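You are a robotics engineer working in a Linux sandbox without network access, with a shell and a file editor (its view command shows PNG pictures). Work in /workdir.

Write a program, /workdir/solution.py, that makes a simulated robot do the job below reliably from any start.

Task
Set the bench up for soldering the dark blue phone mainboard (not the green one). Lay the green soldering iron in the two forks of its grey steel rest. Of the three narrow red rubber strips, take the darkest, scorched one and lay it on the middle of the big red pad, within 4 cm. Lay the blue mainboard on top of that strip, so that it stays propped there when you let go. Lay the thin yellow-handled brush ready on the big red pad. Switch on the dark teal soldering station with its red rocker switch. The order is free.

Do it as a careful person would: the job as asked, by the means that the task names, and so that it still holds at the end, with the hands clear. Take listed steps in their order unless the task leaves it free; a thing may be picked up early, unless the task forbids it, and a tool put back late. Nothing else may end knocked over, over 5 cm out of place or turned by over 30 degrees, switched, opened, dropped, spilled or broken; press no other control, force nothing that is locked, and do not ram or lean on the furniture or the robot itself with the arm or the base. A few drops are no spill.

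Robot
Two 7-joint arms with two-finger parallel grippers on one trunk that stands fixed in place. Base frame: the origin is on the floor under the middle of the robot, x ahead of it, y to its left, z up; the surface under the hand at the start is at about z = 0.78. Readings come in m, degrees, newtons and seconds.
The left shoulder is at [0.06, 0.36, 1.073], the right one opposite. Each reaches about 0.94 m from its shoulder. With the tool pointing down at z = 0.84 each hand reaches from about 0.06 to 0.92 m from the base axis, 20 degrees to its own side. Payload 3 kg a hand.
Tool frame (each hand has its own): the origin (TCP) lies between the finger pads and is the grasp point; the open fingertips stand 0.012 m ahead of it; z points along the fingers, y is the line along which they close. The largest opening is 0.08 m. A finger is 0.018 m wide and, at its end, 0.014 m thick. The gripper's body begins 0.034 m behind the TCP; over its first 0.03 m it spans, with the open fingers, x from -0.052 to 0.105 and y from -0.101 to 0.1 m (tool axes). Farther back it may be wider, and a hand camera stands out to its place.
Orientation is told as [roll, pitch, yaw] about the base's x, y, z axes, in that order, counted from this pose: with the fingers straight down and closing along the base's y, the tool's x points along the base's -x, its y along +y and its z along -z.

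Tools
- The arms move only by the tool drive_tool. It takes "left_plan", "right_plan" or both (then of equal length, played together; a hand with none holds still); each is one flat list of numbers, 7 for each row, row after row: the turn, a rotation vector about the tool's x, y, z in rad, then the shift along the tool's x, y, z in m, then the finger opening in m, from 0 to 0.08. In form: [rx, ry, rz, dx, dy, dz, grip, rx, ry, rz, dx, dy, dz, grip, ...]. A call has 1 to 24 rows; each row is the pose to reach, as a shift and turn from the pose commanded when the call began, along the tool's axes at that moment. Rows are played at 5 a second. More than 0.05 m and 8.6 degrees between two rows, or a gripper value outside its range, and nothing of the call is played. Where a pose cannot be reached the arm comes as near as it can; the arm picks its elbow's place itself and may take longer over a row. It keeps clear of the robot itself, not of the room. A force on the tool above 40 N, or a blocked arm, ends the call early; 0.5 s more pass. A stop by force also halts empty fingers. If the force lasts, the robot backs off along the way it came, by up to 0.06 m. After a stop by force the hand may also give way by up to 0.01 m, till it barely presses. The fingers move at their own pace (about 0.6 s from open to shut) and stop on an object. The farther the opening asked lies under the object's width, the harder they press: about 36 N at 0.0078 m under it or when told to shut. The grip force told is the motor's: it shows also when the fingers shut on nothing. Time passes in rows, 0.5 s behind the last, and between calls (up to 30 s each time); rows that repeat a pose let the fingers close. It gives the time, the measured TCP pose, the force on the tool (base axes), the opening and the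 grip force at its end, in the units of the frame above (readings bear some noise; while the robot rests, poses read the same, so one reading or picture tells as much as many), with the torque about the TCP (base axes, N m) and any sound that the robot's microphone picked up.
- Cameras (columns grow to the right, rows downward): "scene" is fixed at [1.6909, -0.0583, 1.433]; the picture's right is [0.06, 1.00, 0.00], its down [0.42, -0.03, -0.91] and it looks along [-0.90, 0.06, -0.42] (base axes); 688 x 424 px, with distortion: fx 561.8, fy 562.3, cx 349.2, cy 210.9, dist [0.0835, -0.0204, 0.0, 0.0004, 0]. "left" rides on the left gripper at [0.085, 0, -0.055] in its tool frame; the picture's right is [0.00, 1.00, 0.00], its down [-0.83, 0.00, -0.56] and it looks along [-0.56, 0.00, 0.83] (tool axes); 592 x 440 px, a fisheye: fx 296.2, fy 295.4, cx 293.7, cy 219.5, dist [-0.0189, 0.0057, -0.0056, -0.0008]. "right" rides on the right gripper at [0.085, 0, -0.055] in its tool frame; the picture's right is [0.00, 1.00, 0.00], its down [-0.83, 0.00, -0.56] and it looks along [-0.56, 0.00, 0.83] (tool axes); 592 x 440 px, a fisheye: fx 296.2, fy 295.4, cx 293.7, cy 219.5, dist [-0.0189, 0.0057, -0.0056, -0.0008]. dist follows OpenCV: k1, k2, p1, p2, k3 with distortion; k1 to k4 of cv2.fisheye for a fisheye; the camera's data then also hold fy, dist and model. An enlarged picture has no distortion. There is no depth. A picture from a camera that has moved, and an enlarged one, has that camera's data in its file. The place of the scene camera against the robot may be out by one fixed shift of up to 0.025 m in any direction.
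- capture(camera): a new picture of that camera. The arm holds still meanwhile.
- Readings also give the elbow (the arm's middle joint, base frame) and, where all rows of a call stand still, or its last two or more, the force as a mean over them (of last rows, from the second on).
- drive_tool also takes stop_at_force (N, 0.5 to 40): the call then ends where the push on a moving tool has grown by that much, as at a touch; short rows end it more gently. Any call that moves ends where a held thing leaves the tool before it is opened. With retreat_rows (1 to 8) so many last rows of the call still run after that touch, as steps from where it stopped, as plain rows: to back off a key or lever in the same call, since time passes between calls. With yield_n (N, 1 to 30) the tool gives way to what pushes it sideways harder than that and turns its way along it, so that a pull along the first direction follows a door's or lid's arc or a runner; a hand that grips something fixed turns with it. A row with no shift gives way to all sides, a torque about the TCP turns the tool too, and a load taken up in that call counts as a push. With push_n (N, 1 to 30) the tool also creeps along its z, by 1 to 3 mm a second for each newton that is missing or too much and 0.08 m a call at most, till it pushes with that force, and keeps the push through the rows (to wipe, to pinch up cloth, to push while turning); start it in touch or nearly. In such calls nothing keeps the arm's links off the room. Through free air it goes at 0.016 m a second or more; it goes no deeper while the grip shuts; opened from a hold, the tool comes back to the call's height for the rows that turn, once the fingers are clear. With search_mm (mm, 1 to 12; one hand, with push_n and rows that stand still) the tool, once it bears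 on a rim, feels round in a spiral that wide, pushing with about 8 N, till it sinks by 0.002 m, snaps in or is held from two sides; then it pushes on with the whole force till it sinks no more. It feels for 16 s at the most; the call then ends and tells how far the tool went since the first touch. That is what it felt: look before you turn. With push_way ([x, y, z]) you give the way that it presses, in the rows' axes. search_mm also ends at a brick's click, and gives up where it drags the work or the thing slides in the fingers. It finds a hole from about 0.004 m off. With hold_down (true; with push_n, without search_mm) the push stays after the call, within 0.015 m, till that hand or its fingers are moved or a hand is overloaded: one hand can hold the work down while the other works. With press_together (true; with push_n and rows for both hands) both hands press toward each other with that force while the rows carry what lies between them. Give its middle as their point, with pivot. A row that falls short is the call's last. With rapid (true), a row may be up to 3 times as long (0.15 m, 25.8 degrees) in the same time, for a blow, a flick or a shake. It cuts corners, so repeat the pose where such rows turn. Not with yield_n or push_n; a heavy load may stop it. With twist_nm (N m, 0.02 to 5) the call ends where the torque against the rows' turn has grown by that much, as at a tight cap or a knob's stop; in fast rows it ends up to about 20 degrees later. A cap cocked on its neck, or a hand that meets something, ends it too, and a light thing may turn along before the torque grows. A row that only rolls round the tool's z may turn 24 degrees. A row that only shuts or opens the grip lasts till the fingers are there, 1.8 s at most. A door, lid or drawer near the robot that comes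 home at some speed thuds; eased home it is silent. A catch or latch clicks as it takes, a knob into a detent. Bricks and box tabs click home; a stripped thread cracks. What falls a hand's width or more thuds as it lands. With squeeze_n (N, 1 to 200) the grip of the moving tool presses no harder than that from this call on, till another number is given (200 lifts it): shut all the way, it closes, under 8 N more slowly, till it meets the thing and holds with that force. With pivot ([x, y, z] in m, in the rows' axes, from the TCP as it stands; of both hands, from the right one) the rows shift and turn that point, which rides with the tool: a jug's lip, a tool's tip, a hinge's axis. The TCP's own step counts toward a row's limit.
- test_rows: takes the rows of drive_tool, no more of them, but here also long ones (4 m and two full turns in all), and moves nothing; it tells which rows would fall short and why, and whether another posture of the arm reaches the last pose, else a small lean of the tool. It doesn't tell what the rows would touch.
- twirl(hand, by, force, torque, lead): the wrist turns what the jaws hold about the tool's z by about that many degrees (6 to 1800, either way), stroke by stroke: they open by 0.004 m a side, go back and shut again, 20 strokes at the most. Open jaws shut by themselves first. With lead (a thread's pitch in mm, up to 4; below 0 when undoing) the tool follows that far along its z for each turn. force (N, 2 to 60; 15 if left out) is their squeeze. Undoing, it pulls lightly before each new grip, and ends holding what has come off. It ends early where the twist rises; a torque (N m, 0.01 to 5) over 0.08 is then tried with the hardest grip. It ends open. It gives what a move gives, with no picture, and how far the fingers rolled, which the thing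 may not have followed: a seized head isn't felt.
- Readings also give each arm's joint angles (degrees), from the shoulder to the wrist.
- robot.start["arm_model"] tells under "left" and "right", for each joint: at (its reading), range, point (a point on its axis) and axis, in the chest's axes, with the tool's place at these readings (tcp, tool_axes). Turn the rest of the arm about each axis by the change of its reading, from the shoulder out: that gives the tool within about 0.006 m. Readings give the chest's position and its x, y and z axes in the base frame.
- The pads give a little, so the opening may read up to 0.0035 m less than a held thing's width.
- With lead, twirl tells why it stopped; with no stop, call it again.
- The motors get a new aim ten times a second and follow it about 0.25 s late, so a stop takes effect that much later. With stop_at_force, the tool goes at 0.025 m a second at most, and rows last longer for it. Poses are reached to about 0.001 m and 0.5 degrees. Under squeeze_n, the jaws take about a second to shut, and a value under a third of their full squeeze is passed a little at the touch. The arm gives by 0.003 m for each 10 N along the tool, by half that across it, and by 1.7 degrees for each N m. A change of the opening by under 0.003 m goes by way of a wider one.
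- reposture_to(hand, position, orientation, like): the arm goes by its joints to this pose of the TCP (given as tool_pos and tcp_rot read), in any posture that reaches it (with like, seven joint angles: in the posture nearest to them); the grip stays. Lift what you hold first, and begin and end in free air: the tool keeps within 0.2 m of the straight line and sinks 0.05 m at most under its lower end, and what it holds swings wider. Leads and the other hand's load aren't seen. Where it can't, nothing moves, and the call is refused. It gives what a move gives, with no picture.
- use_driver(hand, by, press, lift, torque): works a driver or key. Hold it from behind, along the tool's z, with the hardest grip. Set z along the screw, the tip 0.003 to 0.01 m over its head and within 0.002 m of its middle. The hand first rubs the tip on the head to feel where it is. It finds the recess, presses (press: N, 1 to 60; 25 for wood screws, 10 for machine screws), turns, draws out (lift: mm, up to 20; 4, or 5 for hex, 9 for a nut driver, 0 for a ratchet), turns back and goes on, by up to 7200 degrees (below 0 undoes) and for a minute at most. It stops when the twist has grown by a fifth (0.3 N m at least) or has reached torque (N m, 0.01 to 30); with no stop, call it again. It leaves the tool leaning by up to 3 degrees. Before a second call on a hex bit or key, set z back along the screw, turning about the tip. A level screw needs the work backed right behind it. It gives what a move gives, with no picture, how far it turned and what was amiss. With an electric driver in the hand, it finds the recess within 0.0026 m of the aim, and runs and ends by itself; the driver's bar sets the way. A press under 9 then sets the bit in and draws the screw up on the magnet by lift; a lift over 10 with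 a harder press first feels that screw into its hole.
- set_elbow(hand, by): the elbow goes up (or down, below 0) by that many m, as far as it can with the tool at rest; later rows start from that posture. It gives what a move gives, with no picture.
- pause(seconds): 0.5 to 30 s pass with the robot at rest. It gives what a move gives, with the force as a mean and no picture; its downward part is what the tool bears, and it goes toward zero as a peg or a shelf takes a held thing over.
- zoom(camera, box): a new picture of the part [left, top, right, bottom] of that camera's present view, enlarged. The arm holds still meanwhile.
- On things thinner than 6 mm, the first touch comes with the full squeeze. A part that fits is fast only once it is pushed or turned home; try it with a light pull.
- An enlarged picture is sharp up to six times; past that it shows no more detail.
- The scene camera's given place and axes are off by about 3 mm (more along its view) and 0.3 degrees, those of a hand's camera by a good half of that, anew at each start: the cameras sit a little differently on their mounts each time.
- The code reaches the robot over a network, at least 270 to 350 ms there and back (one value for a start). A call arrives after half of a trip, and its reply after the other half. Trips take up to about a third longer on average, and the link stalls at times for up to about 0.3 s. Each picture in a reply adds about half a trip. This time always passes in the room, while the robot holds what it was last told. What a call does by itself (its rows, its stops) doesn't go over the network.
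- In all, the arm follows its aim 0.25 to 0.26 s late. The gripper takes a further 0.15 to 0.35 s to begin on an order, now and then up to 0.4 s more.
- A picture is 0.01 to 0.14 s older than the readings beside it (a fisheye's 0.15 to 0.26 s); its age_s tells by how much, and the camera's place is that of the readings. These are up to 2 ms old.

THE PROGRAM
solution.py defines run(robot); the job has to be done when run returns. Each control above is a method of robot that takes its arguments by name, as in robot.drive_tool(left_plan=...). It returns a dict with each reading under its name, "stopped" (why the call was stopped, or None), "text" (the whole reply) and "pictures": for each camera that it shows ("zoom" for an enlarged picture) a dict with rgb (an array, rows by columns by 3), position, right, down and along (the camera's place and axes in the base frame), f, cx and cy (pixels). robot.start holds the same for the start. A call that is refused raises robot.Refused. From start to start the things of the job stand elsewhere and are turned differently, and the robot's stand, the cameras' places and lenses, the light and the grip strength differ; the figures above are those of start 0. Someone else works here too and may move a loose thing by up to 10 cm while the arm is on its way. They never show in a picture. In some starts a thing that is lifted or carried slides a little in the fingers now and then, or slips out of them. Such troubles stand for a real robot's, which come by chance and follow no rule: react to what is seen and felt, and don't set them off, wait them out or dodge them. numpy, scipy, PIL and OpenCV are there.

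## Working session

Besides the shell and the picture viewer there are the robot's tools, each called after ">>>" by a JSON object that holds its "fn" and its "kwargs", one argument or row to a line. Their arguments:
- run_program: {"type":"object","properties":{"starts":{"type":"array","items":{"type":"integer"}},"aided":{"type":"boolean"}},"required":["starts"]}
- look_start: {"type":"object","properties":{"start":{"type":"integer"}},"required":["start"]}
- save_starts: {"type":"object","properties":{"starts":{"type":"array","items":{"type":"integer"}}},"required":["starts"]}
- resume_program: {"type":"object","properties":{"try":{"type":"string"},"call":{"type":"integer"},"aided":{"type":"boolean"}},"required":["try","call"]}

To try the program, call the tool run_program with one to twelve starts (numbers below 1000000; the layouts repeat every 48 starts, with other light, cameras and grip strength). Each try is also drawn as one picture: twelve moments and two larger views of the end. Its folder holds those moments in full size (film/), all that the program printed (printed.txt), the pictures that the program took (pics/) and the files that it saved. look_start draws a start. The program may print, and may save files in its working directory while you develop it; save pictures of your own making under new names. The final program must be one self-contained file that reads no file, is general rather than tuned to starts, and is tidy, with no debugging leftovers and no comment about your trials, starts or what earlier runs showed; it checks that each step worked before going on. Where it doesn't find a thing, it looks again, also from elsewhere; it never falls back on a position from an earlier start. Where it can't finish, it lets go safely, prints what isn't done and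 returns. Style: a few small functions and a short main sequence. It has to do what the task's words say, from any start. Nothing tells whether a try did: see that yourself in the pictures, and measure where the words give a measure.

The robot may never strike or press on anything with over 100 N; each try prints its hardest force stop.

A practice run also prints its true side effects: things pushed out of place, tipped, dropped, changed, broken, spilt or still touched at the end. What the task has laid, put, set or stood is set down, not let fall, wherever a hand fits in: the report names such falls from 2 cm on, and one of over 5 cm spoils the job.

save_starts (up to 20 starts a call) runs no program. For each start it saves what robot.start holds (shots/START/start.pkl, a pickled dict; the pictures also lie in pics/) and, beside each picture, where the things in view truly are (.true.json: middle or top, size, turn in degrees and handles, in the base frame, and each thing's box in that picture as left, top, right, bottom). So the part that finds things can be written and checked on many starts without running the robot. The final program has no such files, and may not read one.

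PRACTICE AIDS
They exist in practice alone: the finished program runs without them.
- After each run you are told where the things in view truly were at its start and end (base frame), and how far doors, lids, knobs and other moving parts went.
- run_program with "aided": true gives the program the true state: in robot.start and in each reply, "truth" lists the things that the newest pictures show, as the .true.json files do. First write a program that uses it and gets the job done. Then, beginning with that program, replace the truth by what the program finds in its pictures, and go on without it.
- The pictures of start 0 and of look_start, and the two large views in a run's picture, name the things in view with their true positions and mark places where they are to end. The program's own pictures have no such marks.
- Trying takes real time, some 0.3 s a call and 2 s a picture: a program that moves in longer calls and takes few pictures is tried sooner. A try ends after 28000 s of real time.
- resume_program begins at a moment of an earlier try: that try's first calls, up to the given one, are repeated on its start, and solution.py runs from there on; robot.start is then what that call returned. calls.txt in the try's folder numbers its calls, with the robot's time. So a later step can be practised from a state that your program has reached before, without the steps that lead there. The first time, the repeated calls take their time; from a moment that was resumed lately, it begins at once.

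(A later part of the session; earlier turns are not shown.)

```bash
cd /workdir && wc -l dev/p*.py && cat dev/make.py && cat dev/p1_vision.py
```

```text
  285 dev/p1_vision.py
  216 dev/p2_motion.py
  351 dev/p3_steps.py
   57 dev/p9_debug.py
  909 total
import sys
parts=['p1_vision.py','p2_motion.py','p3_steps.py']+(['p9_debug.py'] if 'dbg' in sys.argv else [])
open('/workdir/solution.py','w').write(''.join(open('/workdir/dev/'+p).read() for p in parts))
"""Set the bench up for soldering the blue mainboard.

The left hand carries the things and the right hand works the switch. Things are found by fitting
their outlines to top views from the hand cameras, and every step is checked in a new picture.
Lengths are in metres and angles in degrees, in the base frame unless said otherwise.
"""
from collections import namedtuple
from functools import lru_cache, partial
from itertools import product

import cv2
import numpy as np
from scipy import ndimage
from scipy.spatial.transform import Rotation

TABLE = 0.78

Place = namedtuple("Place", "xy yaw")
Cue = namedtuple("Cue", "height outline colour", defaults=[None])  # no colour: edges count
Thing = namedtuple("Thing", "name cues cover", defaults=[None])  # the cover may lie on it


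class Setback(Exception):
    """A move did not go as planned."""


class Impasse(Setback):
    """Trying again will not help."""


# ---------------------------------------------------------------- what the things look like

def box(length, width, x=0.0, y=0.0):
    return np.array([[-1, -1], [1, -1], [1, 1], [-1, 1]]) * [length / 2, width / 2] + [x, y]


def polygon(*millimetres):
    return np.reshape(millimetres, (-1, 2)) / 1000


def rod(*millimetres):
    """Outline of a round thing, from pairs of a position along it and the radius there."""
    side = polygon(*millimetres)
    return np.vstack([side, side[::-1] * [1, -1]])


def tint(hues, saturations, values=(0.12, 1)):
    def mask(rgb):
        hue, saturation, value = cv2.split(cv2.cvtColor(rgb, cv2.COLOR_RGB2HSV))
        return (((hue - hues[0]) % 360 <= hues[1] - hues[0])
                & (saturations[0] <= saturation) & (saturation <= saturations[1])
                & (values[0] <= value) & (value <= values[1]))
    return mask


red = tint((-20, 22), (0.25, 1))
yellow = tint((40, 62), (0.4, 1), (0.35, 1))
green = tint((90, 165), (0.4, 1))
cyan = tint((180, 208), (0.4, 1), (0.3, 1))
blue = tint((195, 240), (0.35, 1))
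teal = tint((90, 250), (0.02, 0.45), (0.12, 0.6))
grey = tint((0, 360), (0, 0.3), (0, 1))


def navy(rgb):
    return (rgb.max(axis=2) < 0.6) & ~red(rgb) & ~cyan(rgb) & ~green(rgb)


def scorched(rgb):
    """Above zero for rubber that is much darker than the rest in the picture, below for the rest."""
    rubber = red(rgb)
    glow = cv2.GaussianBlur(rgb[..., 0] - rgb[..., 2], None, 1)
    usual = np.percentile(glow[rubber], 70) if rubber.any() else 1
    return rubber * np.clip((0.8 - glow / usual) / 0.15, -1, 1)


def steel(rgb):
    """Above zero for grey that is lighter than what lies round it."""
    light = np.log(rgb.mean(axis=2) + 0.03)
    return grey(rgb) * np.clip((light - cv2.GaussianBlur(light, None, 25)) / 0.2, -1, 1)


def coloured(height, outline, colour):
    return [Cue(height, outline), Cue(height, outline, colour)]


PAD = Thing("big red pad", coloured(0.008, polygon(
    -112, 84, 0, 80, 105, 72, 111, -73, 0, -78, -113, -82), red))
BOARD = Thing("blue mainboard", coloured(0.010, polygon(
    -30, 21, 31, 20, 29, -16, 24, -21, -9, -20, -10, -13, -17, -13, -17, -18, -26, -18, -30, -13), navy)
    + [Cue(0.010, box(0.004, 0.008, -0.027, -0.013), cyan),
       Cue(0.010, box(0.010, 0.005, 0.023, -0.017), cyan),
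       Cue(0.010, box(0.007, 0.005, -0.020, -0.0055), blue),
       Cue(0.010, box(0.007, 0.011, 0.0113, -0.016), grey)])
STRIP = Thing("scorched strip", coloured(0.012, box(0.098, 0.027), scorched), BOARD)
IRON = Thing("soldering iron", coloured(0.017, rod(-51, 7.5, -33, 7.5, -31, 6, 52, 5.5, 76, 3.5), green)
             + [Cue(0.012, rod(-100, 1.5, -56, 1.5))])
BRUSH = Thing("yellow brush", coloured(0.005, rod(-68, 2.4, 1, 4, 37, 2.7), yellow)
              + [Cue(0.004, rod(38, 2.6, 59, 2.6, 68, 0))])
FORKS = [(-0.04, 0.0), (0.04, 0.0)]
REST = Thing("iron's rest", coloured(0.005, box(0.13, 0.05), steel)
             + [Cue(0.025, box(0.004, 0.036, *fork), steel) for fork in FORKS], IRON)
SWITCH = Thing("station's switch", coloured(0.048, box(0.083, 0.108, 0.0135, 0.033), teal)
               + coloured(0.053, box(0.020, 0.013), red))


# ---------------------------------------------------------------- seeing

def distance(points, xy):
    return np.linalg.norm(points - xy, axis=-1)


def placed(points, place):
    """Points of a thing's own frame, with the thing lying at the place."""
    cos, sin = np.cos(np.radians(place.yaw)), np.sin(np.radians(place.yaw))
    return np.asarray(points) @ np.array([[cos, sin], [-sin, cos]]) + place.xy


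def relative(points, place):
    """Points of the base frame in the frame of a thing lying at the place."""
    return placed(np.asarray(points) - place.xy, Place(0, -place.yaw))


def project(picture, points):
    """Columns and rows of points in a hand camera's picture, and which of them it shows."""
    rays = np.asarray(points) - picture["position"]
    depth = np.maximum(rays @ picture["along"], 1e-6)
    x, y = rays @ picture["right"] / depth, rays @ picture["down"] / depth
    slope = np.maximum(np.hypot(x, y), 1e-9)
    shown = (y < 0.23) & (slope < 1.5)  # above the fingers and inside the lens
    if picture.get("model") == "fisheye":
        angle = np.arctan(slope)
        scale = angle * np.polyval([*picture["dist"][::-1], 1], angle ** 2) / slope
        x, y = x * scale, y * scale
    column = picture["cx"] + x * picture["f"]
    row = picture["cy"] + y * picture.get("fy", picture["f"])
    rows, columns = picture["rgb"].shape[:2]
    shown &= (column >= 0) & (column <= columns - 1) & (row >= 0) & (row <= rows - 1)
    return np.float32(column), np.float32(row), shown


def grid(centre, cells, step):
    offsets = np.arange(-cells, cells + 1) * step
    return np.dstack(np.meshgrid(offsets, offsets, indexing="ij")) + centre


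def top_view(picture, xy, height, colour=None):
    """The picture (or where it has a colour) at a grid of points at a height over the table."""
    column, row, shown = project(picture, np.dstack([xy, np.full(xy.shape[:2], TABLE + height)]))
    image = np.float32(picture["rgb"]) / 255
    if colour:
        image = np.float32(colour(cv2.GaussianBlur(image, None, 0.6)))
    stride = np.median(np.hypot(np.diff(column), np.diff(row)))
    image = cv2.GaussianBlur(image, None, np.clip(0.35 * stride, 0.3, 3))
    return cv2.remap(image, column, row, cv2.INTER_LINEAR, borderMode=cv2.BORDER_REPLICATE), shown


def evidence(picture, xy, cue):
    """Per grid point: the cue's colour, or else the direction of the edge as a doubled angle."""
    view, shown = top_view(picture, xy, cue.height, cue.colour)
    if cue.colour:
        return view * shown
    logs, tensor = np.log(view + 0.03), 0
    for plane in (logs.mean(axis=2), logs[..., 0] - logs[..., 2]):
        dx, dy = np.gradient(plane)
        tensor = tensor + np.dstack([dx * dx - dy * dy, 2 * dx * dy, dx * dx + dy * dy])
    tensor = cv2.GaussianBlur(tensor, None, 1)
    return np.float32(tensor[..., :2] / (tensor[..., 2:] + 0.04 ** 2) * shown[..., None])


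def area(outline, cells, step):
    """Mask of an outline on a grid round the origin."""
    corners = np.int32((outline[:, ::-1] / step + cells) * 16)
    return cv2.fillPoly(np.zeros((2 * cells + 1,) * 2, np.float32), [corners], 1, shift=4)


def stencil(cue, yaw, cells, step):
    """Weights on the evidence: colour inside the outline and not round it, or edges along it."""
    outline = placed(cue.outline, Place(0, yaw))
    if cue.colour:
        inside = area(outline, cells, step)
        rim = cv2.dilate(inside, np.ones((7, 7))) - inside
        return inside / inside.sum() - 0.4 * rim / rim.sum()
    sides = np.roll(outline, -1, axis=0) - outline
    counts = np.int32(np.hypot(*sides.T) / step * 2) + 1
    spots = np.repeat(sides / counts[:, None], counts, axis=0).cumsum(axis=0) + outline[0]
    angles = np.repeat(2 * np.arctan2(sides[:, 1], sides[:, 0]), counts)
    weights = np.zeros((2 * cells + 1, 2 * cells + 1, 2), np.float32)
    np.add.at(weights, tuple(np.int32(np.rint(spots / step) + cells).T),
              -np.c_[np.cos(angles), np.sin(angles)] / len(spots))
    return weights


def cue_fits(picture, cue, centre, cells, step, yaws, hidden):
    """How well the cue fits at each yaw and grid point, judged by the part of it that is not hidden."""
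    size = int(np.hypot(*cue.outline.T).max() / step) + 5
    xy = grid(centre, cells + size, step)
    image = np.atleast_3d(evidence(picture, xy, cue))
    stencils = [np.atleast_3d(stencil(cue, yaw, size, step)) for yaw in yaws]
    seen = np.ones(xy.shape[:2], np.float32) if hidden is None else np.float32(~hidden(xy))
    fits = np.array([cv2.matchTemplate(image * seen[..., None], weights, cv2.TM_CCORR) for weights in stencils])
    if hidden is not None:
        parts = (np.linalg.norm(weights, axis=2) for weights in stencils)
        fits /= np.clip([cv2.matchTemplate(seen, part / part.sum(), cv2.TM_CCORR) for part in parts], 0.4, 1)
    return fits.clip(0.01)


def best_fit(picture, thing, centre, reach, step, yaws, hidden):
    """The place within reach of the centre where all cues of the thing fit best, and how well."""
    cells, fits = int(reach / step), 1
    for cue in thing.cues:
        fits = fits * cue_fits(picture, cue, centre, cells, step, yaws, hidden)
    turn, i, j = np.unravel_index(fits.argmax(), fits.shape)
    return Place(grid(centre, cells, step)[i, j], yaws[turn]), fits.max() ** (1 / len(thing.cues))


def find(picture, thing, centre, reach, good=0.5):
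    """Where the picture shows the thing within reach of the centre, or None."""
    cover = thing.cover and find(picture, thing.cover, centre, reach)
    hidden = partial(covers, thing.cover, cover, margin=0.002) if cover else None
    rough, _ = best_fit(picture, thing, centre, reach, 0.0025, np.arange(-180, 180, 4), hidden)
    place, fit = best_fit(picture, thing, rough.xy, 0.035, 0.001, rough.yaw + np.r_[-4:5, 176:185], hidden)
    return place if fit > good else None


def covers(thing, place, xy, margin=0.0):
    """Which of the points lie within the length and width of the thing at the place."""
    outline, points = np.vstack([cue.outline for cue in thing.cues]), relative(xy, place)
    return np.all((points + margin >= outline.min(axis=0)) & (points - margin <= outline.max(axis=0)), -1)


class Ground:
    """Which points of a millimetre grid are taken, and how much room there is round the others."""

    def __init__(self, xy, taken):
        self.xy, self.taken = xy, taken
        self.room = np.float32(ndimage.distance_transform_edt(~taken)) / 1000

    def plus(self, thing, place, margin=0.0):
        return Ground(self.xy, self.taken | covers(thing, place, self.xy, margin))

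    def minus(self, thing, place, margin=0.003):
        return Ground(self.xy, self.taken & ~covers(thing, place, self.xy, margin))

    def on(self, thing, place, margin=-0.004):
        return Ground(self.xy, self.taken | ~covers(thing, place, self.xy, margin))

    def crowding(self, points):
        """A cost for each footprint (its points along the last axis but one): 0 free, 2 touching, 8 covered."""
        cells = np.int32((points - self.xy[0, 0]) * 1000 + 0.5).clip(0, len(self.xy) - 1)
        room = self.room[cells[..., 0], cells[..., 1]]
        least = room.min(axis=-1)
        return 1.5 * (1 - least / 0.005).clip(0) ** 2 + 0.5 * np.exp(-least / 0.012) + 6 * (room == 0).mean(axis=-1)


def ground_in(picture, pad):
    """The ground that a close picture shows: all is taken that is not bare pad, mat or table."""
    def table(rgb):
        light = np.log(rgb.mean(axis=2) + 0.03)
        return grey(rgb) & (abs(light - np.median(light[grey(rgb)])) < 0.3)

    xy = grid(picture["position"][:2], 200, 0.001)
    rubber, mat, top = (top_view(picture, xy, 0.007, colour)[0] > 0.6 for colour in (red, cyan, table))
    near = covers(PAD, pad, xy, 0.08)
    outline = cv2.findNonZero(cv2.erode(np.uint8((rubber | mat) & near), np.ones((5, 5))))
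    on_mat = np.zeros(near.shape, np.uint8)
    if outline is not None:
        cv2.fillConvexPoly(on_mat, cv2.convexHull(outline), 1)
    inside, rim = covers(PAD, pad, xy, -0.008), covers(PAD, pad, xy, 0.002)
    seamless = cv2.morphologyEx(np.uint8(rubber & rim | mat), cv2.MORPH_CLOSE, np.ones((5, 5))) > 0
    return Ground(xy, ~np.select([inside, on_mat > 0, near], [rubber, seamless, True], top))


def stereo(first, second, step=0.00125):
    """Points above the table, from two wide pictures taken a little apart at one height."""
    baseline = (second["position"] - first["position"])[:2]
    length = np.linalg.norm(baseline)
    frame = Place(first["position"][:2], np.degrees(np.arctan2(*baseline[::-1])) - 90)
    xy = placed(grid(0, 480, step), frame)
    (left, shown), (right, _) = top_view(first, xy, 0), top_view(second, xy, 0)
    matcher = cv2.StereoSGBM_create(-int(length / step), 112, 5, 600, 3600, 1, 0, 15, 150, 1)
    shift = matcher.compute(np.uint8(left * 255), np.uint8(right * 255)) / 16 * step
    good = shown & (shift > 0)
    ground = np.c_[xy[good], np.full(good.sum(), TABLE)]
    return ground + (first["position"] - ground) * (shift[good] / (length + shift[good]))[:, None]
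```

```bash
cd /workdir && cat dev/p2_motion.py
```

```text
# ---------------------------------------------------------------- moving
# A pose is [x, y, z, yaw, pitch] of the TCP; the pitch is a lean about the line the fingers close on.

TIP = 0.012
CAMERA = np.array([0.085, 0, -0.055])
LOOK_PITCH = 20  # the camera looks straight down at a pitch of 34
OPEN = 0.08


def block(*spans):
    """Points that fill a block, given by its span along each axis."""
    return np.array(list(product(*(np.linspace(a, b, int((b - a) / 0.012) + 2) for a, b in spans))))


HAND = np.vstack([
    block((-0.022, 0.022), (-0.101, 0.101), (-0.05, -0.034)),
    block((-0.028, 0.028), (-0.101, 0.101), (-0.10, -0.06)),
    block((-0.052, -0.03), (-0.017, 0.017), (-0.082, -0.046)),
    block((0.06, 0.11), (-0.016, 0.016), (-0.09, -0.05)),
    block((-0.044, 0.044), (-0.044, 0.088), (-0.155, -0.10)),
    block((-0.06, 0.06), (-0.06, 0.06), (-0.18, -0.155))])
WRIST = np.vstack([block((-0.035, 0.035), (-0.11, 0.04), (-0.058, -0.058)),  # in base axes
                   block((-0.058, 0.058), (-0.125, 0.058), (-0.03, -0.03))])


@lru_cache
def hand_shape(opening, down_to):
    """Points of the hand in the tool frame, with its fingers down to the given z."""
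    return np.vstack([HAND, block((-0.009, 0.009), (-opening / 2 - 0.026, opening / 2 + 0.026), (-0.034, -0.02)),
                      block((-0.009, 0.009), (-opening / 2 - 0.016, opening / 2 + 0.016), (-0.02, down_to))])


@lru_cache
def axes(yaw, pitch):
    return Rotation.from_euler("yz", [pitch, yaw], degrees=True).as_matrix() * [-1, 1, -1]


def at_height(pose, z):
    return np.r_[pose[:2], z, pose[3:]]


def count_near(pose, others, reach, angle):
    return sum(distance((pose - other) / [reach, reach, 0.2, angle, angle], 0) < 1 for other in others)


def line(start, end, step):
    """Poses from the start (left out) to the end, each within one row's reach of the last."""
    rows = max(np.linalg.norm((end - start)[:3]) / step, np.linalg.norm((end - start)[3:]) / 8, 1)
    return list(np.linspace(start, end, int(np.ceil(rows)) + 1)[1:])


class Relief:
    """How high the bench and the things on it stand, as far as they have been seen."""
    CORNER, STEP = np.array([0.0, -0.8]), 0.004

    def __init__(self):
        self.heights, self.widened = np.full((330, 430), TABLE), {}

    def cells(self, points):
        cells = np.int32((points[:, :2] - self.CORNER) / self.STEP)
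        return tuple(cells.clip(0, np.subtract(self.heights.shape, 1)).T)

    def add(self, points):
        seen = np.zeros_like(self.heights)
        np.maximum.at(seen, self.cells(points), points[:, 2])
        self.heights, self.widened = np.maximum(self.heights, ndimage.median_filter(seen, 3)), {}

    def depth(self, points, margin):
        """How deep the points lie in the relief, when that is widened (or narrowed) by the margin."""
        if margin not in self.widened:
            spread = ndimage.maximum_filter if margin > 0 else ndimage.minimum_filter
            self.widened[margin] = spread(self.heights, 2 * round(abs(margin) / self.STEP) + 1)
        return (self.widened[margin][self.cells(points)] - points[:, 2]).max()


class Arm:
    def __init__(self, robot, side, relief):
        self.robot, self.side, self.relief = robot, side, relief
        self.sign = 1 if side == "left" else -1
        self.shoulder = np.add(robot.start["chest position"], [0.06, 0.36 * self.sign, 0])
        self.mid_yaw, self.opening, self.camera_error, self.blocked = -45 - 30 * self.sign, OPEN, None, []
        self.read(robot.start)

    def read(self, reply):
        roll, pitch, yaw = angles = reply[self.side + "_tcp_rot"]
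        self.pose = np.r_[reply[self.side + "_tool_pos"], self.wrapped(yaw), pitch]
        self.axes = Rotation.from_euler("xyz", angles, degrees=True).as_matrix() * [-1, 1, -1]
        self.width, self.view = reply[self.side + "_width"], None

    def wrapped(self, yaw):
        return (yaw - self.mid_yaw + 180) % 360 - 180 + self.mid_yaw

    def joints(self, pose):
        """Where the last joint and the middle of the wrist are at the pose."""
        along = axes(*pose[3:])[:, 2]
        last = pose[:3] - 0.207 * along
        across = last - self.shoulder - along * ((last - self.shoulder) @ along)
        return last, last - 0.088 * across / np.linalg.norm(across)

    def points(self, pose, shape):
        """Points of the wrist and of a shape that rides on the tool, at the pose."""
        return np.vstack([self.joints(pose)[1] + WRIST, pose[:3] + shape @ axes(*pose[3:]).T])

    def overreach(self, pose):
        """Above zero where the arm would be stretched, cramped or twisted, or has fallen short before."""
        last, wrist = self.joints(pose)
        x, y, _ = last - self.shoulder
        twist = abs(pose[3] - np.degrees(np.arctan2(y, x)) + 45)
        return max(distance(wrist, self.shoulder) - 0.7, (0.32 - np.hypot(x, y)) / 10, (twist - 148) / 100,
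                   0.24 - np.hypot(x, y + 0.72 * self.sign), 0.01 * count_near(pose, self.blocked, 0.06, 40))

    def drawn_in(self, pose):
        """The pose, brought towards the shoulder as far as the arm needs."""
        inward = np.r_[self.shoulder[:2] - pose[:2], 0, 0, 0]
        shifted = (pose + share * inward for share in np.arange(0, 0.5, 0.01))
        return next((near for near in shifted if not self.overreach(near)), pose)

    def row(self, pose):
        turn = Rotation.from_matrix(self.axes.T @ axes(*pose[3:])).as_rotvec()
        return np.r_[turn, (pose - self.pose)[:3] @ self.axes, self.opening]

    def follow(self, poses, **options):
        """Drive through the poses; True if a touch that was asked for ended the move."""
        for first in range(0, len(poses), 20):
            options[self.side + "_plan"] = np.ravel([self.row(p) for p in poses[first:first + 20]]).tolist()
            reply = self.robot.drive_tool(**options)
            self.read(reply)
            if reply["stopped"] and "stop_at_force" in options and "left the tool" not in reply["stopped"]:
                return True
            if reply["stopped"]:
                raise Setback(reply["stopped"])
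            if any("out of reach" in key for key in reply):
                self.blocked.append(self.pose)
                raise Setback("a pose is out of reach")
        return False

    def jaws(self, opening, **options):
        self.opening = min(opening, OPEN)
        self.follow([self.pose] * 3, **options)

    def lift(self, height):
        self.follow(line(self.pose, at_height(self.pose, self.pose[2] + height), 0.01))

    def travel(self, goal, load=np.empty((0, 3)), step=0.04):
        """Rise, pass over what stands between, and come down to the goal as far as it is clear."""
        shape = np.vstack([hand_shape(self.width if len(load) else self.opening, TIP), load])
        level = max(self.pose[2], goal[2])
        across = line(at_height(self.pose, level), at_height(goal, level), step)
        way = np.array([self.pose, *map(self.drawn_in, across), goal])
        needed = [pose[2] + self.relief.depth(self.points(pose, shape), 0.016) + 0.012 for pose in way]
        way[:, 2] = np.maximum(ndimage.maximum_filter1d(needed, 3), way[:, 2])
        stops = [self.pose, *way, at_height(way[-1], max(goal[2], needed[-1]))]
        self.follow([pose for start, end in zip(stops, stops[1:]) for pose in line(start, end, step)]
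                    + stops[-1:] * 2)

    def touch(self, pose, force=2):
        """Go down gently at the pose until something is felt."""
        for rise, step in ((0.02, 0.005), (-0.015, 0.003)):
            if self.follow(line(self.pose, at_height(pose, pose[2] + rise), step), stop_at_force=force):
                return
        raise Setback("nothing was felt under the hand")

    def grasp(self, squeeze):
        """Shut slowly, as the fingertips are dragging on the ground, and only then squeeze."""
        self.jaws(0, squeeze_n=7)
        self.jaws(0, squeeze_n=squeeze)

    def let_go(self, opening):
        self.lift(0.0008)
        self.jaws(opening)
        self.lift(0.03)

    def get_clear(self):
        """Set down whatever is still held, and bring the hand and the elbow up."""
        if self.opening == 0 and self.width > 0.002:
            self.lift(0.001)
            self.follow(line(self.pose, at_height(self.pose, TABLE), 0.003), stop_at_force=2)
            self.lift(0.0008)
            self.jaws(self.width + 0.01)
        self.read(self.robot.set_elbow(hand=self.side, by=0.3))
        self.travel(self.drawn_in(at_height(self.pose, self.pose[2] + 0.03)))

    def look(self, xy, enlarged=True, yaws=None):
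        """A picture from right above a point."""
        def pose_for(yaw):
            camera = np.r_[xy, TABLE + (0.31 if enlarged else 0.4)]
            return np.r_[camera - axes(yaw, LOOK_PITCH) @ CAMERA, yaw, LOOK_PITCH]

        poses = map(pose_for, yaws or range(self.mid_yaw - 120, self.mid_yaw + 121, 15))
        easiest = min(poses, key=lambda pose: 1e4 * self.overreach(pose) + abs(pose[3] - self.pose[3]))
        self.opening = OPEN
        self.travel(self.drawn_in(easiest))
        if enlarged:
            lens = self.robot.start["pictures"][self.side]
            below = int(lens["cx"]), max(int(lens["cy"] - lens["f"] * np.radians(34 - LOOK_PITCH)), 135)
            reply = self.robot.zoom(camera=self.side, box=[n + side for side in (-135, 135) for n in below])
        else:
            reply = self.robot.capture(camera=self.side)
        picture = dict(reply["pictures"]["zoom" if enlarged else self.side])
        if self.camera_error is not None:
            picture["position"] = picture["position"] - [*placed(self.camera_error, Place(0, self.pose[3])), 0]
        self.view = picture if enlarged else None
        return picture

    def calibrate(self, thing, xy):
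        """Learn the camera's sideways error from how a thing seems to shift when the hand turns round."""
        yaws = sorted((self.mid_yaw - 90, self.mid_yaw + 90), key=lambda yaw: abs(yaw - self.pose[3]))
        first, second = (find(self.look(xy, yaws=[yaw]), thing, xy, 0.02) for yaw in yaws)
        if first and second and distance(second.xy, first.xy) < 0.015:
            self.camera_error, self.view = relative(second.xy, Place(first.xy, yaws[1])) / 2, None

    def park(self):
        self.travel(np.array([0.48, 0.5 * self.sign, TABLE + 0.42, 0, 0]))
```

```bash
cd /workdir && cat dev/p3_steps.py
```

```text
# ---------------------------------------------------------------- handling

Grip = namedtuple("Grip", "spot turn pitch skew aside width")  # closing takes up the skew and the aside
Handling = namedtuple("Handling", "level slack squeeze droop grips")  # fingertips may stop at level + slack
Plan = namedtuple("Plan", "cost grip start goal")


def grips(along, width, turns=(0, 180), pitches=(0,), skews=(0,), asides=(0,), across=0):
    """Ways to hold a thing, at spots given in millimetres of its own frame."""
    spots = [(x / 1000, across / 1000) for x in along]
    return [Grip(*choice, width) for choice in product(spots, turns, pitches, skews, asides)]


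PAD_TOP, SEAT_TOP, STRIP_THICKNESS = TABLE + 0.008, TABLE + 0.024, 0.008
brush_grips = partial(grips, width=0.007, pitches=(0, -12, 12, -20, 20, -27, 27), skews=range(-45, 46, 15))
HANDLING = {
    IRON.name: Handling(PAD_TOP, 0.005, 200, 0, grips(range(0, 21, 5), 0.012)),
    STRIP.name: Handling(PAD_TOP, 0.0018, 200, 0, grips(range(-24, 25, 4), 0.027)),
    BOARD.name: Handling(PAD_TOP, 0.0018, 15, 0, grips((4, 7, 10), 0.044)
                         + [grip for y in (0, 3, 6, 9) for grip in grips([0], 0.063, (90, 270), across=y)]),
    BRUSH.name: Handling(TABLE, 0.010, 200, 0.4, brush_grips(range(-60, 61, 6))
                         + brush_grips(range(-60, 61, 12), asides=(-0.024, -0.012, 0.012, 0.024)))}


def gap(grip):
    """How far the fingers open to go down round the thing."""
    skew = np.radians(abs(grip.skew))
    return grip.width / np.cos(skew) + 0.018 * np.tan(skew) + 2 * abs(grip.aside) + 0.011


def fingertips(opening):
    """Points of the two fingertips, round the TCP."""
    tip = np.array(list(product(np.linspace(-0.009, 0.009, 6), opening / 2 + np.linspace(0.001, 0.014, 5))))
    return np.vstack([tip, -tip])


def body(thing, rim=0):
    """Points that fill the thing's outline, and so many rows of them round it."""
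    mask = np.max([area(cue.outline, 30, 0.004) for cue in thing.cues], axis=0)
    return grid(0, 30, 0.004)[ndimage.maximum_filter(mask, 2 * rim + 1) > 0]


class Bench:
    """The two arms, and what they have seen of the bench."""
    LOOKOUTS = [(0.55, -0.12), (0.40, 0.0), (0.58, 0.25), (0.76, 0.27),
                (0.42, 0.28), (0.40, -0.25), (0.72, -0.05), (0.88, 0.1), (0.86, 0.45)]

    def __init__(self, robot):
        self.relief, self.hints, self.tried, self.pad = Relief(), {}, [], None
        self.arm, self.spare = Arm(robot, "left", self.relief), Arm(robot, "right", self.relief)
        self.troubles = (Setback, robot.Refused)

    def take_arm(self, spots):
        """Change arms if the spare one reaches the spots more easily; the other gets out of the way."""
        def strain(arm):
            return max([0.2] + [abs(distance(arm.shoulder[:2], xy) - 0.56) for xy in spots])

        if strain(self.spare) < strain(self.arm):
            self.arm.park()
            self.arm, self.spare = self.spare, self.arm

    def attend(self, *things):
        """Get the arm ready that suits the things."""
        self.take_arm([self.hints[thing.name] for thing in things if thing.name in self.hints])
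        if self.arm.camera_error is None:
            self.pad = self.locate(PAD)
            self.arm.calibrate(PAD, self.pad.xy)

    def scan(self, xy):
        """Add the surroundings of a point to the relief, and return a wide picture of them."""
        first = self.arm.look(np.add(xy, [0, -0.025]), False, [0, -180])
        second = self.arm.look(np.add(xy, [0, 0.025]), False, [self.arm.pose[3]])
        self.relief.add(stereo(first, second))
        return first

    def leads(self, thing):
        """Points worth a close look: where the thing last was, then what wide pictures suggest."""
        if thing.name in self.hints:
            yield self.hints[thing.name]
        near = self.hints.get(thing.name, self.arm.pose[:2])
        for xy in [near] + sorted(self.LOOKOUTS, key=lambda xy: distance(near, xy)):
            self.take_arm([xy])
            place = find(self.arm.look(xy, enlarged=False), thing, xy, 0.3, good=0.4)
            if place:
                yield place.xy

    def locate(self, thing):
        """Where the thing lies now; the arm's view is then a close picture of it."""
        def in_view(xy):
            return self.arm.view and distance(self.arm.view["position"][:2], xy) < 0.08

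        for xy in self.leads(thing):
            place = find(self.arm.view if in_view(xy) else self.arm.look(xy), thing, xy, 0.12)
            if place and not in_view(place.xy):
                place = find(self.arm.look(place.xy), thing, place.xy, 0.12)
            if place:
                self.hints[thing.name] = place.xy
                return place
        raise Impasse(f"the {thing.name} is nowhere to be seen")

    def sight(self, thing):
        """Where the thing lies now, and the ground round it."""
        place = self.locate(thing)
        self.pad = place if thing is PAD else self.pad
        return place, ground_in(self.arm.view, self.pad)

    def pose_for(self, place, grip, level):
        """The pose for the grip on a thing at the place, with the fingertips at the level."""
        lean, yaw = np.radians(abs(grip.pitch)), self.arm.wrapped(place.yaw + grip.turn + grip.skew)
        xy = placed([0, grip.aside], Place(placed(grip.spot, place), yaw))
        return np.r_[xy, level + TIP * np.cos(lean) + 0.009 * np.sin(lean), yaw, grip.pitch]

    def hazard(self, pose, opening):
        """A cost for a pose that is hard to reach or brings the hand close to something."""
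        cost, points = 300 * self.arm.overreach(pose), self.arm.points(pose, hand_shape(opening, -0.006))
        for margin, weight in ((-0.008, 12), (-0.004, 5), (0.0, 3), (0.004, 2), (0.008, 1), (0.016, 0.5)):
            cost += weight * np.clip((self.relief.depth(points, margin) + 0.003) / 0.015, 0, 1)
        return cost

    def picks(self, thing, place, ground):
        """The best few ways to pick the thing up where it lies, as plans without a goal."""
        handling, ground, plans = HANDLING[thing.name], ground.minus(thing, place), []
        for grip in handling.grips:
            start = self.pose_for(place, grip, handling.level)
            cost = (np.abs([*grip.spot, grip.aside, grip.pitch, grip.skew]) / [0.05, 0.05, 0.02, 60, 30]).sum()
            cost += ground.crowding(placed(fingertips(gap(grip)), Place(start[:2], start[3])))
            cost += self.hazard(start, gap(grip)) + count_near(start, self.tried, 0.008, 20)
            plans.append(Plan(cost, grip, start, None))
        return sorted(plans, key=lambda plan: plan.cost)[:10]

    def plan(self, thing, picks, spots, yaws, level, ground=None, distaste=0):
        """The best way to bring the thing to one of the spots, at one of the yaws, on the ground there."""
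        plans, around, on_pad = [], np.asarray(spots)[:, None], ground and ground.on(PAD, self.pad)
        for yaw in yaws:
            costs = np.zeros(len(spots)) + distaste
            if ground:
                costs += 2 * on_pad.crowding(around + placed(body(thing, rim=1), Place(0, yaw)))
            best = np.argsort(costs)[:60]
            for cost, grip, start, _ in picks:
                tips = placed(fingertips(grip.width + 0.01), Place(grip.spot, grip.turn))
                totals = cost + costs[best]
                if ground:
                    totals += ground.crowding(around[best] + placed(tips, Place(0, yaw)))
                goal = self.pose_for(Place(spots[best[totals.argmin()]], yaw), grip._replace(skew=0, aside=0), level)
                total = totals.min() + self.hazard(goal, grip.width + 0.01) + abs(goal[3] - start[3]) / 600
                plans.append(Plan(total, grip, start, goal))
        return min(plans, key=lambda plan: plan.cost)

    def plan_on_pad(self, thing, picks, ground, distaste, level=PAD_TOP):
        """The best way to bring the thing to a free spot on the pad; distaste rates the spots."""
        spots = placed(grid(0, 28, 0.0035).reshape(-1, 2), self.pad)
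        spots = spots[covers(PAD, self.pad, spots, -0.015) & (distaste(spots) < 8)]
        yaws = self.pad.yaw + np.arange(0, 360, 10)
        return self.plan(thing, picks, spots, yaws, level, ground, distaste(spots))

    def pick_up(self, thing, plan):
        arm, handling = self.arm, HANDLING[thing.name]
        arm.opening = gap(plan.grip)
        if self.hazard(plan.start, arm.opening) > 15:
            raise Impasse(f"there is no safe way to get at the {thing.name}")
        arm.travel(at_height(plan.start, plan.start[2] + 0.03))
        arm.touch(plan.start)
        if arm.pose[2] > plan.start[2] + handling.slack:
            raise Setback(f"a finger came down on something at the {thing.name}")
        arm.grasp(handling.squeeze)
        if not -0.0045 < arm.width - plan.grip.width < 0.002:
            arm.let_go(gap(plan.grip))
            raise Setback(f"the fingers did not close well on the {thing.name}")

    def carry(self, thing, plan, force=2):
        """Pick the thing up, bring it over low, and set it down by touch."""
        self.tried.append(plan.start)
        self.pick_up(thing, plan)
        flat = relative(body(thing), Place(plan.grip.spot, plan.grip.turn))
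        load = np.c_[flat, -TIP - HANDLING[thing.name].droop * abs(flat[:, 0])] @ axes(0, plan.grip.pitch)
        try:
            self.arm.travel(at_height(plan.goal, plan.goal[2] + 0.02), load, step=0.02)
            self.arm.touch(plan.goal, force)
        finally:
            self.hints[thing.name] = self.arm.pose[:2]
        self.arm.let_go(self.arm.width + 0.01)
        self.tried.pop()

    def freed(self, strip, ground):
        """Where the strip can be gripped: as it lies, or slid along its length, facing that way."""
        def free_run(end):
            lane = [placed(box(0.002, 0.012, 0.056 + run), end) for run in np.arange(0, 0.048, 0.002)]
            return 0.002 * np.cumprod(beside_pad.crowding(np.array(lane)) < 2.1).sum()

        beside_pad = ground.on(PAD, self.pad, (0.2, -0.01))
        ahead = max((strip, Place(strip.xy, strip.yaw + 180)), key=free_run)
        if self.picks(STRIP, strip, ground)[0].cost < 3 or free_run(ahead) < 0.008:
            return strip
        return Place(placed([free_run(ahead), 0], ahead), ahead.yaw)

    def slide(self, strip, goal):
        """Push the strip by its end to the goal, with the fingers shut."""
        def behind(xy, offset):
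            return np.r_[placed([-offset, 0], Place(xy, goal.yaw)), PAD_TOP + TIP + 0.001, yaw, 0]

        arm = self.arm
        yaw = arm.mid_yaw + (goal.yaw - arm.mid_yaw) % 180 - 90
        start, arm.opening = behind(strip.xy, 0.068), 0
        arm.travel(at_height(start, start[2] + 0.025))
        arm.follow(line(arm.pose, start, 0.004) + [start], stop_at_force=3)
        arm.follow([start] + line(start, behind(goal.xy, 0.064), 0.005), stop_at_force=12)
        self.hints[STRIP.name] = behind(arm.pose[:2], -0.064)[:2]
        arm.follow([behind(arm.pose[:2], 0.004)])
        arm.lift(0.03)

    def recover(self):
        for _ in range(3):
            try:
                return self.arm.get_clear()
            except self.troubles as error:
                print(f"The hand is not clear yet: {error}")


# ---------------------------------------------------------------- the steps
# Each step looks whether its goal holds and returns True if so; if not, it makes one move towards it.

def survey(bench):
    bench.spare.park()
    for xy, things in zip(bench.LOOKOUTS, [[SWITCH], [PAD, STRIP, BOARD, IRON, REST], [BRUSH], [BRUSH]]):
        picture = bench.scan(xy)
        for thing in things:
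            place = thing.name not in bench.hints and find(picture, thing, xy, 0.28)
            if place:
                bench.hints[thing.name] = place.xy
    return True


def iron_on_rest(bench):
    bench.attend(IRON, REST)
    rest = bench.locate(REST)
    iron, ground = bench.sight(IRON)
    along, across = relative(placed(FORKS, rest), iron).T
    if abs(across).max() < 0.011 and along.min() > -0.052 and along.max() < 0.065:
        return True
    yaw = rest.yaw + 180 * round((iron.yaw - rest.yaw) / 180)  # the cord stays on its side
    bench.carry(IRON, bench.plan(IRON, bench.picks(IRON, iron, ground), [rest.xy], [yaw], SEAT_TOP), force=3)


def strip_on_pad(bench):
    def off_middle(xy):
        return distance(xy, pad.xy) / 0.12 + 9 * (distance(xy, pad.xy) > 0.03)

    def in_the_way(xy):
        return 9 * covers(STRIP, loose, xy, (0.04, 0.055)) + 200 * (0.08 - distance(xy, pad.xy)).clip(0)

    def strip_plan(at_start, at_goal):
        picks = bench.picks(STRIP, loose, at_start)
        return bench.plan_on_pad(STRIP, picks, at_goal.minus(STRIP, strip, 0), off_middle, PAD_TOP + 0.004)

    bench.attend(PAD, STRIP, BOARD)
    pad, middle = bench.sight(PAD)
    strip, beside = bench.sight(STRIP)
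    if distance(strip.xy, pad.xy) < 0.036:
        return True
    board, around = bench.sight(BOARD)
    beside, bare = beside.minus(STRIP, strip), middle.minus(BOARD, board)
    loose = bench.freed(strip, beside.minus(BOARD, board))
    direct = strip_plan(beside, middle.plus(BOARD, board, (0.002, 0.02)))
    afterwards = strip_plan(beside.minus(BOARD, board), bare)
    picks = bench.picks(BOARD, board, around.plus(STRIP, strip))
    aside = bench.plan_on_pad(BOARD, picks, bare.plus(STRIP, strip), in_the_way)
    lies_on_strip = covers(STRIP, strip, placed(body(BOARD), board), -0.003).any()
    if lies_on_strip or aside.cost + afterwards.cost < direct.cost:
        bench.carry(BOARD, aside)
    elif loose is not strip:
        bench.slide(strip, loose)
    else:
        bench.carry(STRIP, direct)


def board_on_strip(bench):
    bench.attend(STRIP, BOARD)
    strip, middle = bench.sight(STRIP)
    if distance(strip.xy, bench.pad.xy) > 0.04:
        raise Impasse("there is no strip on the middle of the pad")
    board, around = bench.sight(BOARD)
    if np.all(abs(relative(board.xy, strip)) < [0.025, 0.008]):
        return True
    picks, along = bench.picks(BOARD, board, around.plus(STRIP, strip)), np.linspace(-0.009, 0.009, 7)
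    spots, yaws = placed(np.c_[along, 0 * along], strip), strip.yaw + np.arange(0, 360, 90)
    ground = middle.minus(BOARD, board).minus(STRIP, strip)
    level = PAD_TOP + STRIP_THICKNESS
    bench.carry(BOARD, bench.plan(BOARD, picks, spots, yaws, level, ground, abs(along) / 0.01))


def brush_on_pad(bench):
    bench.attend(PAD, BRUSH)
    pad, ground = bench.sight(PAD)
    strip = find(bench.arm.view, STRIP, pad.xy, 0.12)
    brush = bench.locate(BRUSH)
    if covers(PAD, pad, placed([(-0.05, 0), (0.05, 0)], brush), -0.004).all():
        return True
    bench.scan(pad.xy)
    bench.scan(brush.xy)
    picks, ground = bench.picks(BRUSH, *bench.sight(BRUSH)), ground.minus(BRUSH, brush)
    ground = ground.plus(STRIP, strip) if strip else ground
    bench.carry(BRUSH, bench.plan_on_pad(BRUSH, picks, ground, lambda xy: 0 * xy[:, 0]))


def lamp_lit(picture, switch):
    def brightness(spot):
        return np.median(top_view(picture, placed(grid(spot, 2, 0.0007), switch), 0.049)[0].max(axis=2))

    housing, *lamps = map(brightness, [(-0.018, 0.02), (0.033, 0.007), (0.033, -0.007)])
    return max(lamps) > max(0.55, 1.6 * housing)


def station_on(bench):
    bench.attend(SWITCH)
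    switch, arm = bench.locate(SWITCH), bench.arm
    if lamp_lit(arm.view, switch):
        return True
    yaw = arm.mid_yaw + (switch.yaw - arm.mid_yaw + 90) % 180 - 90
    press, arm.opening = np.r_[placed([0.013, 0], switch), TABLE + 0.053 + TIP, yaw, 0], 0
    arm.travel(at_height(press, press[2] + 0.03))
    arm.touch(press, force=8)
    arm.lift(0.04)


def achieve(bench, step):
    """Repeat a step until its goal is seen to hold; the number of moves made, or None if it never does."""
    for moves in range(8):
        try:
            if step(bench):
                return moves
        except bench.troubles as error:
            print(f"{step.__name__}: {error}")
            bench.recover()
            if isinstance(error, Impasse):
                break
    return None


def run(robot):
    bench = Bench(robot)
    if achieve(bench, survey) is None:
        print("Nothing is done: the bench could not be surveyed.")
        return
    laying = [iron_on_rest, strip_on_pad, board_on_strip, brush_on_pad]
    moves = {step: achieve(bench, step) for step in laying + [station_on]}
    for _ in range(2):  # look it all over again, until a round finds nothing to put right
        moves.update({step: achieve(bench, step) for step in laying})
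        if not any(moves[step] for step in laying):
            break
    undone = [step.__name__.replace("_", " ") for step, made in moves.items() if made is None]
    print("Not done: " + ", ".join(undone) if undone else "The bench is set up.")
```

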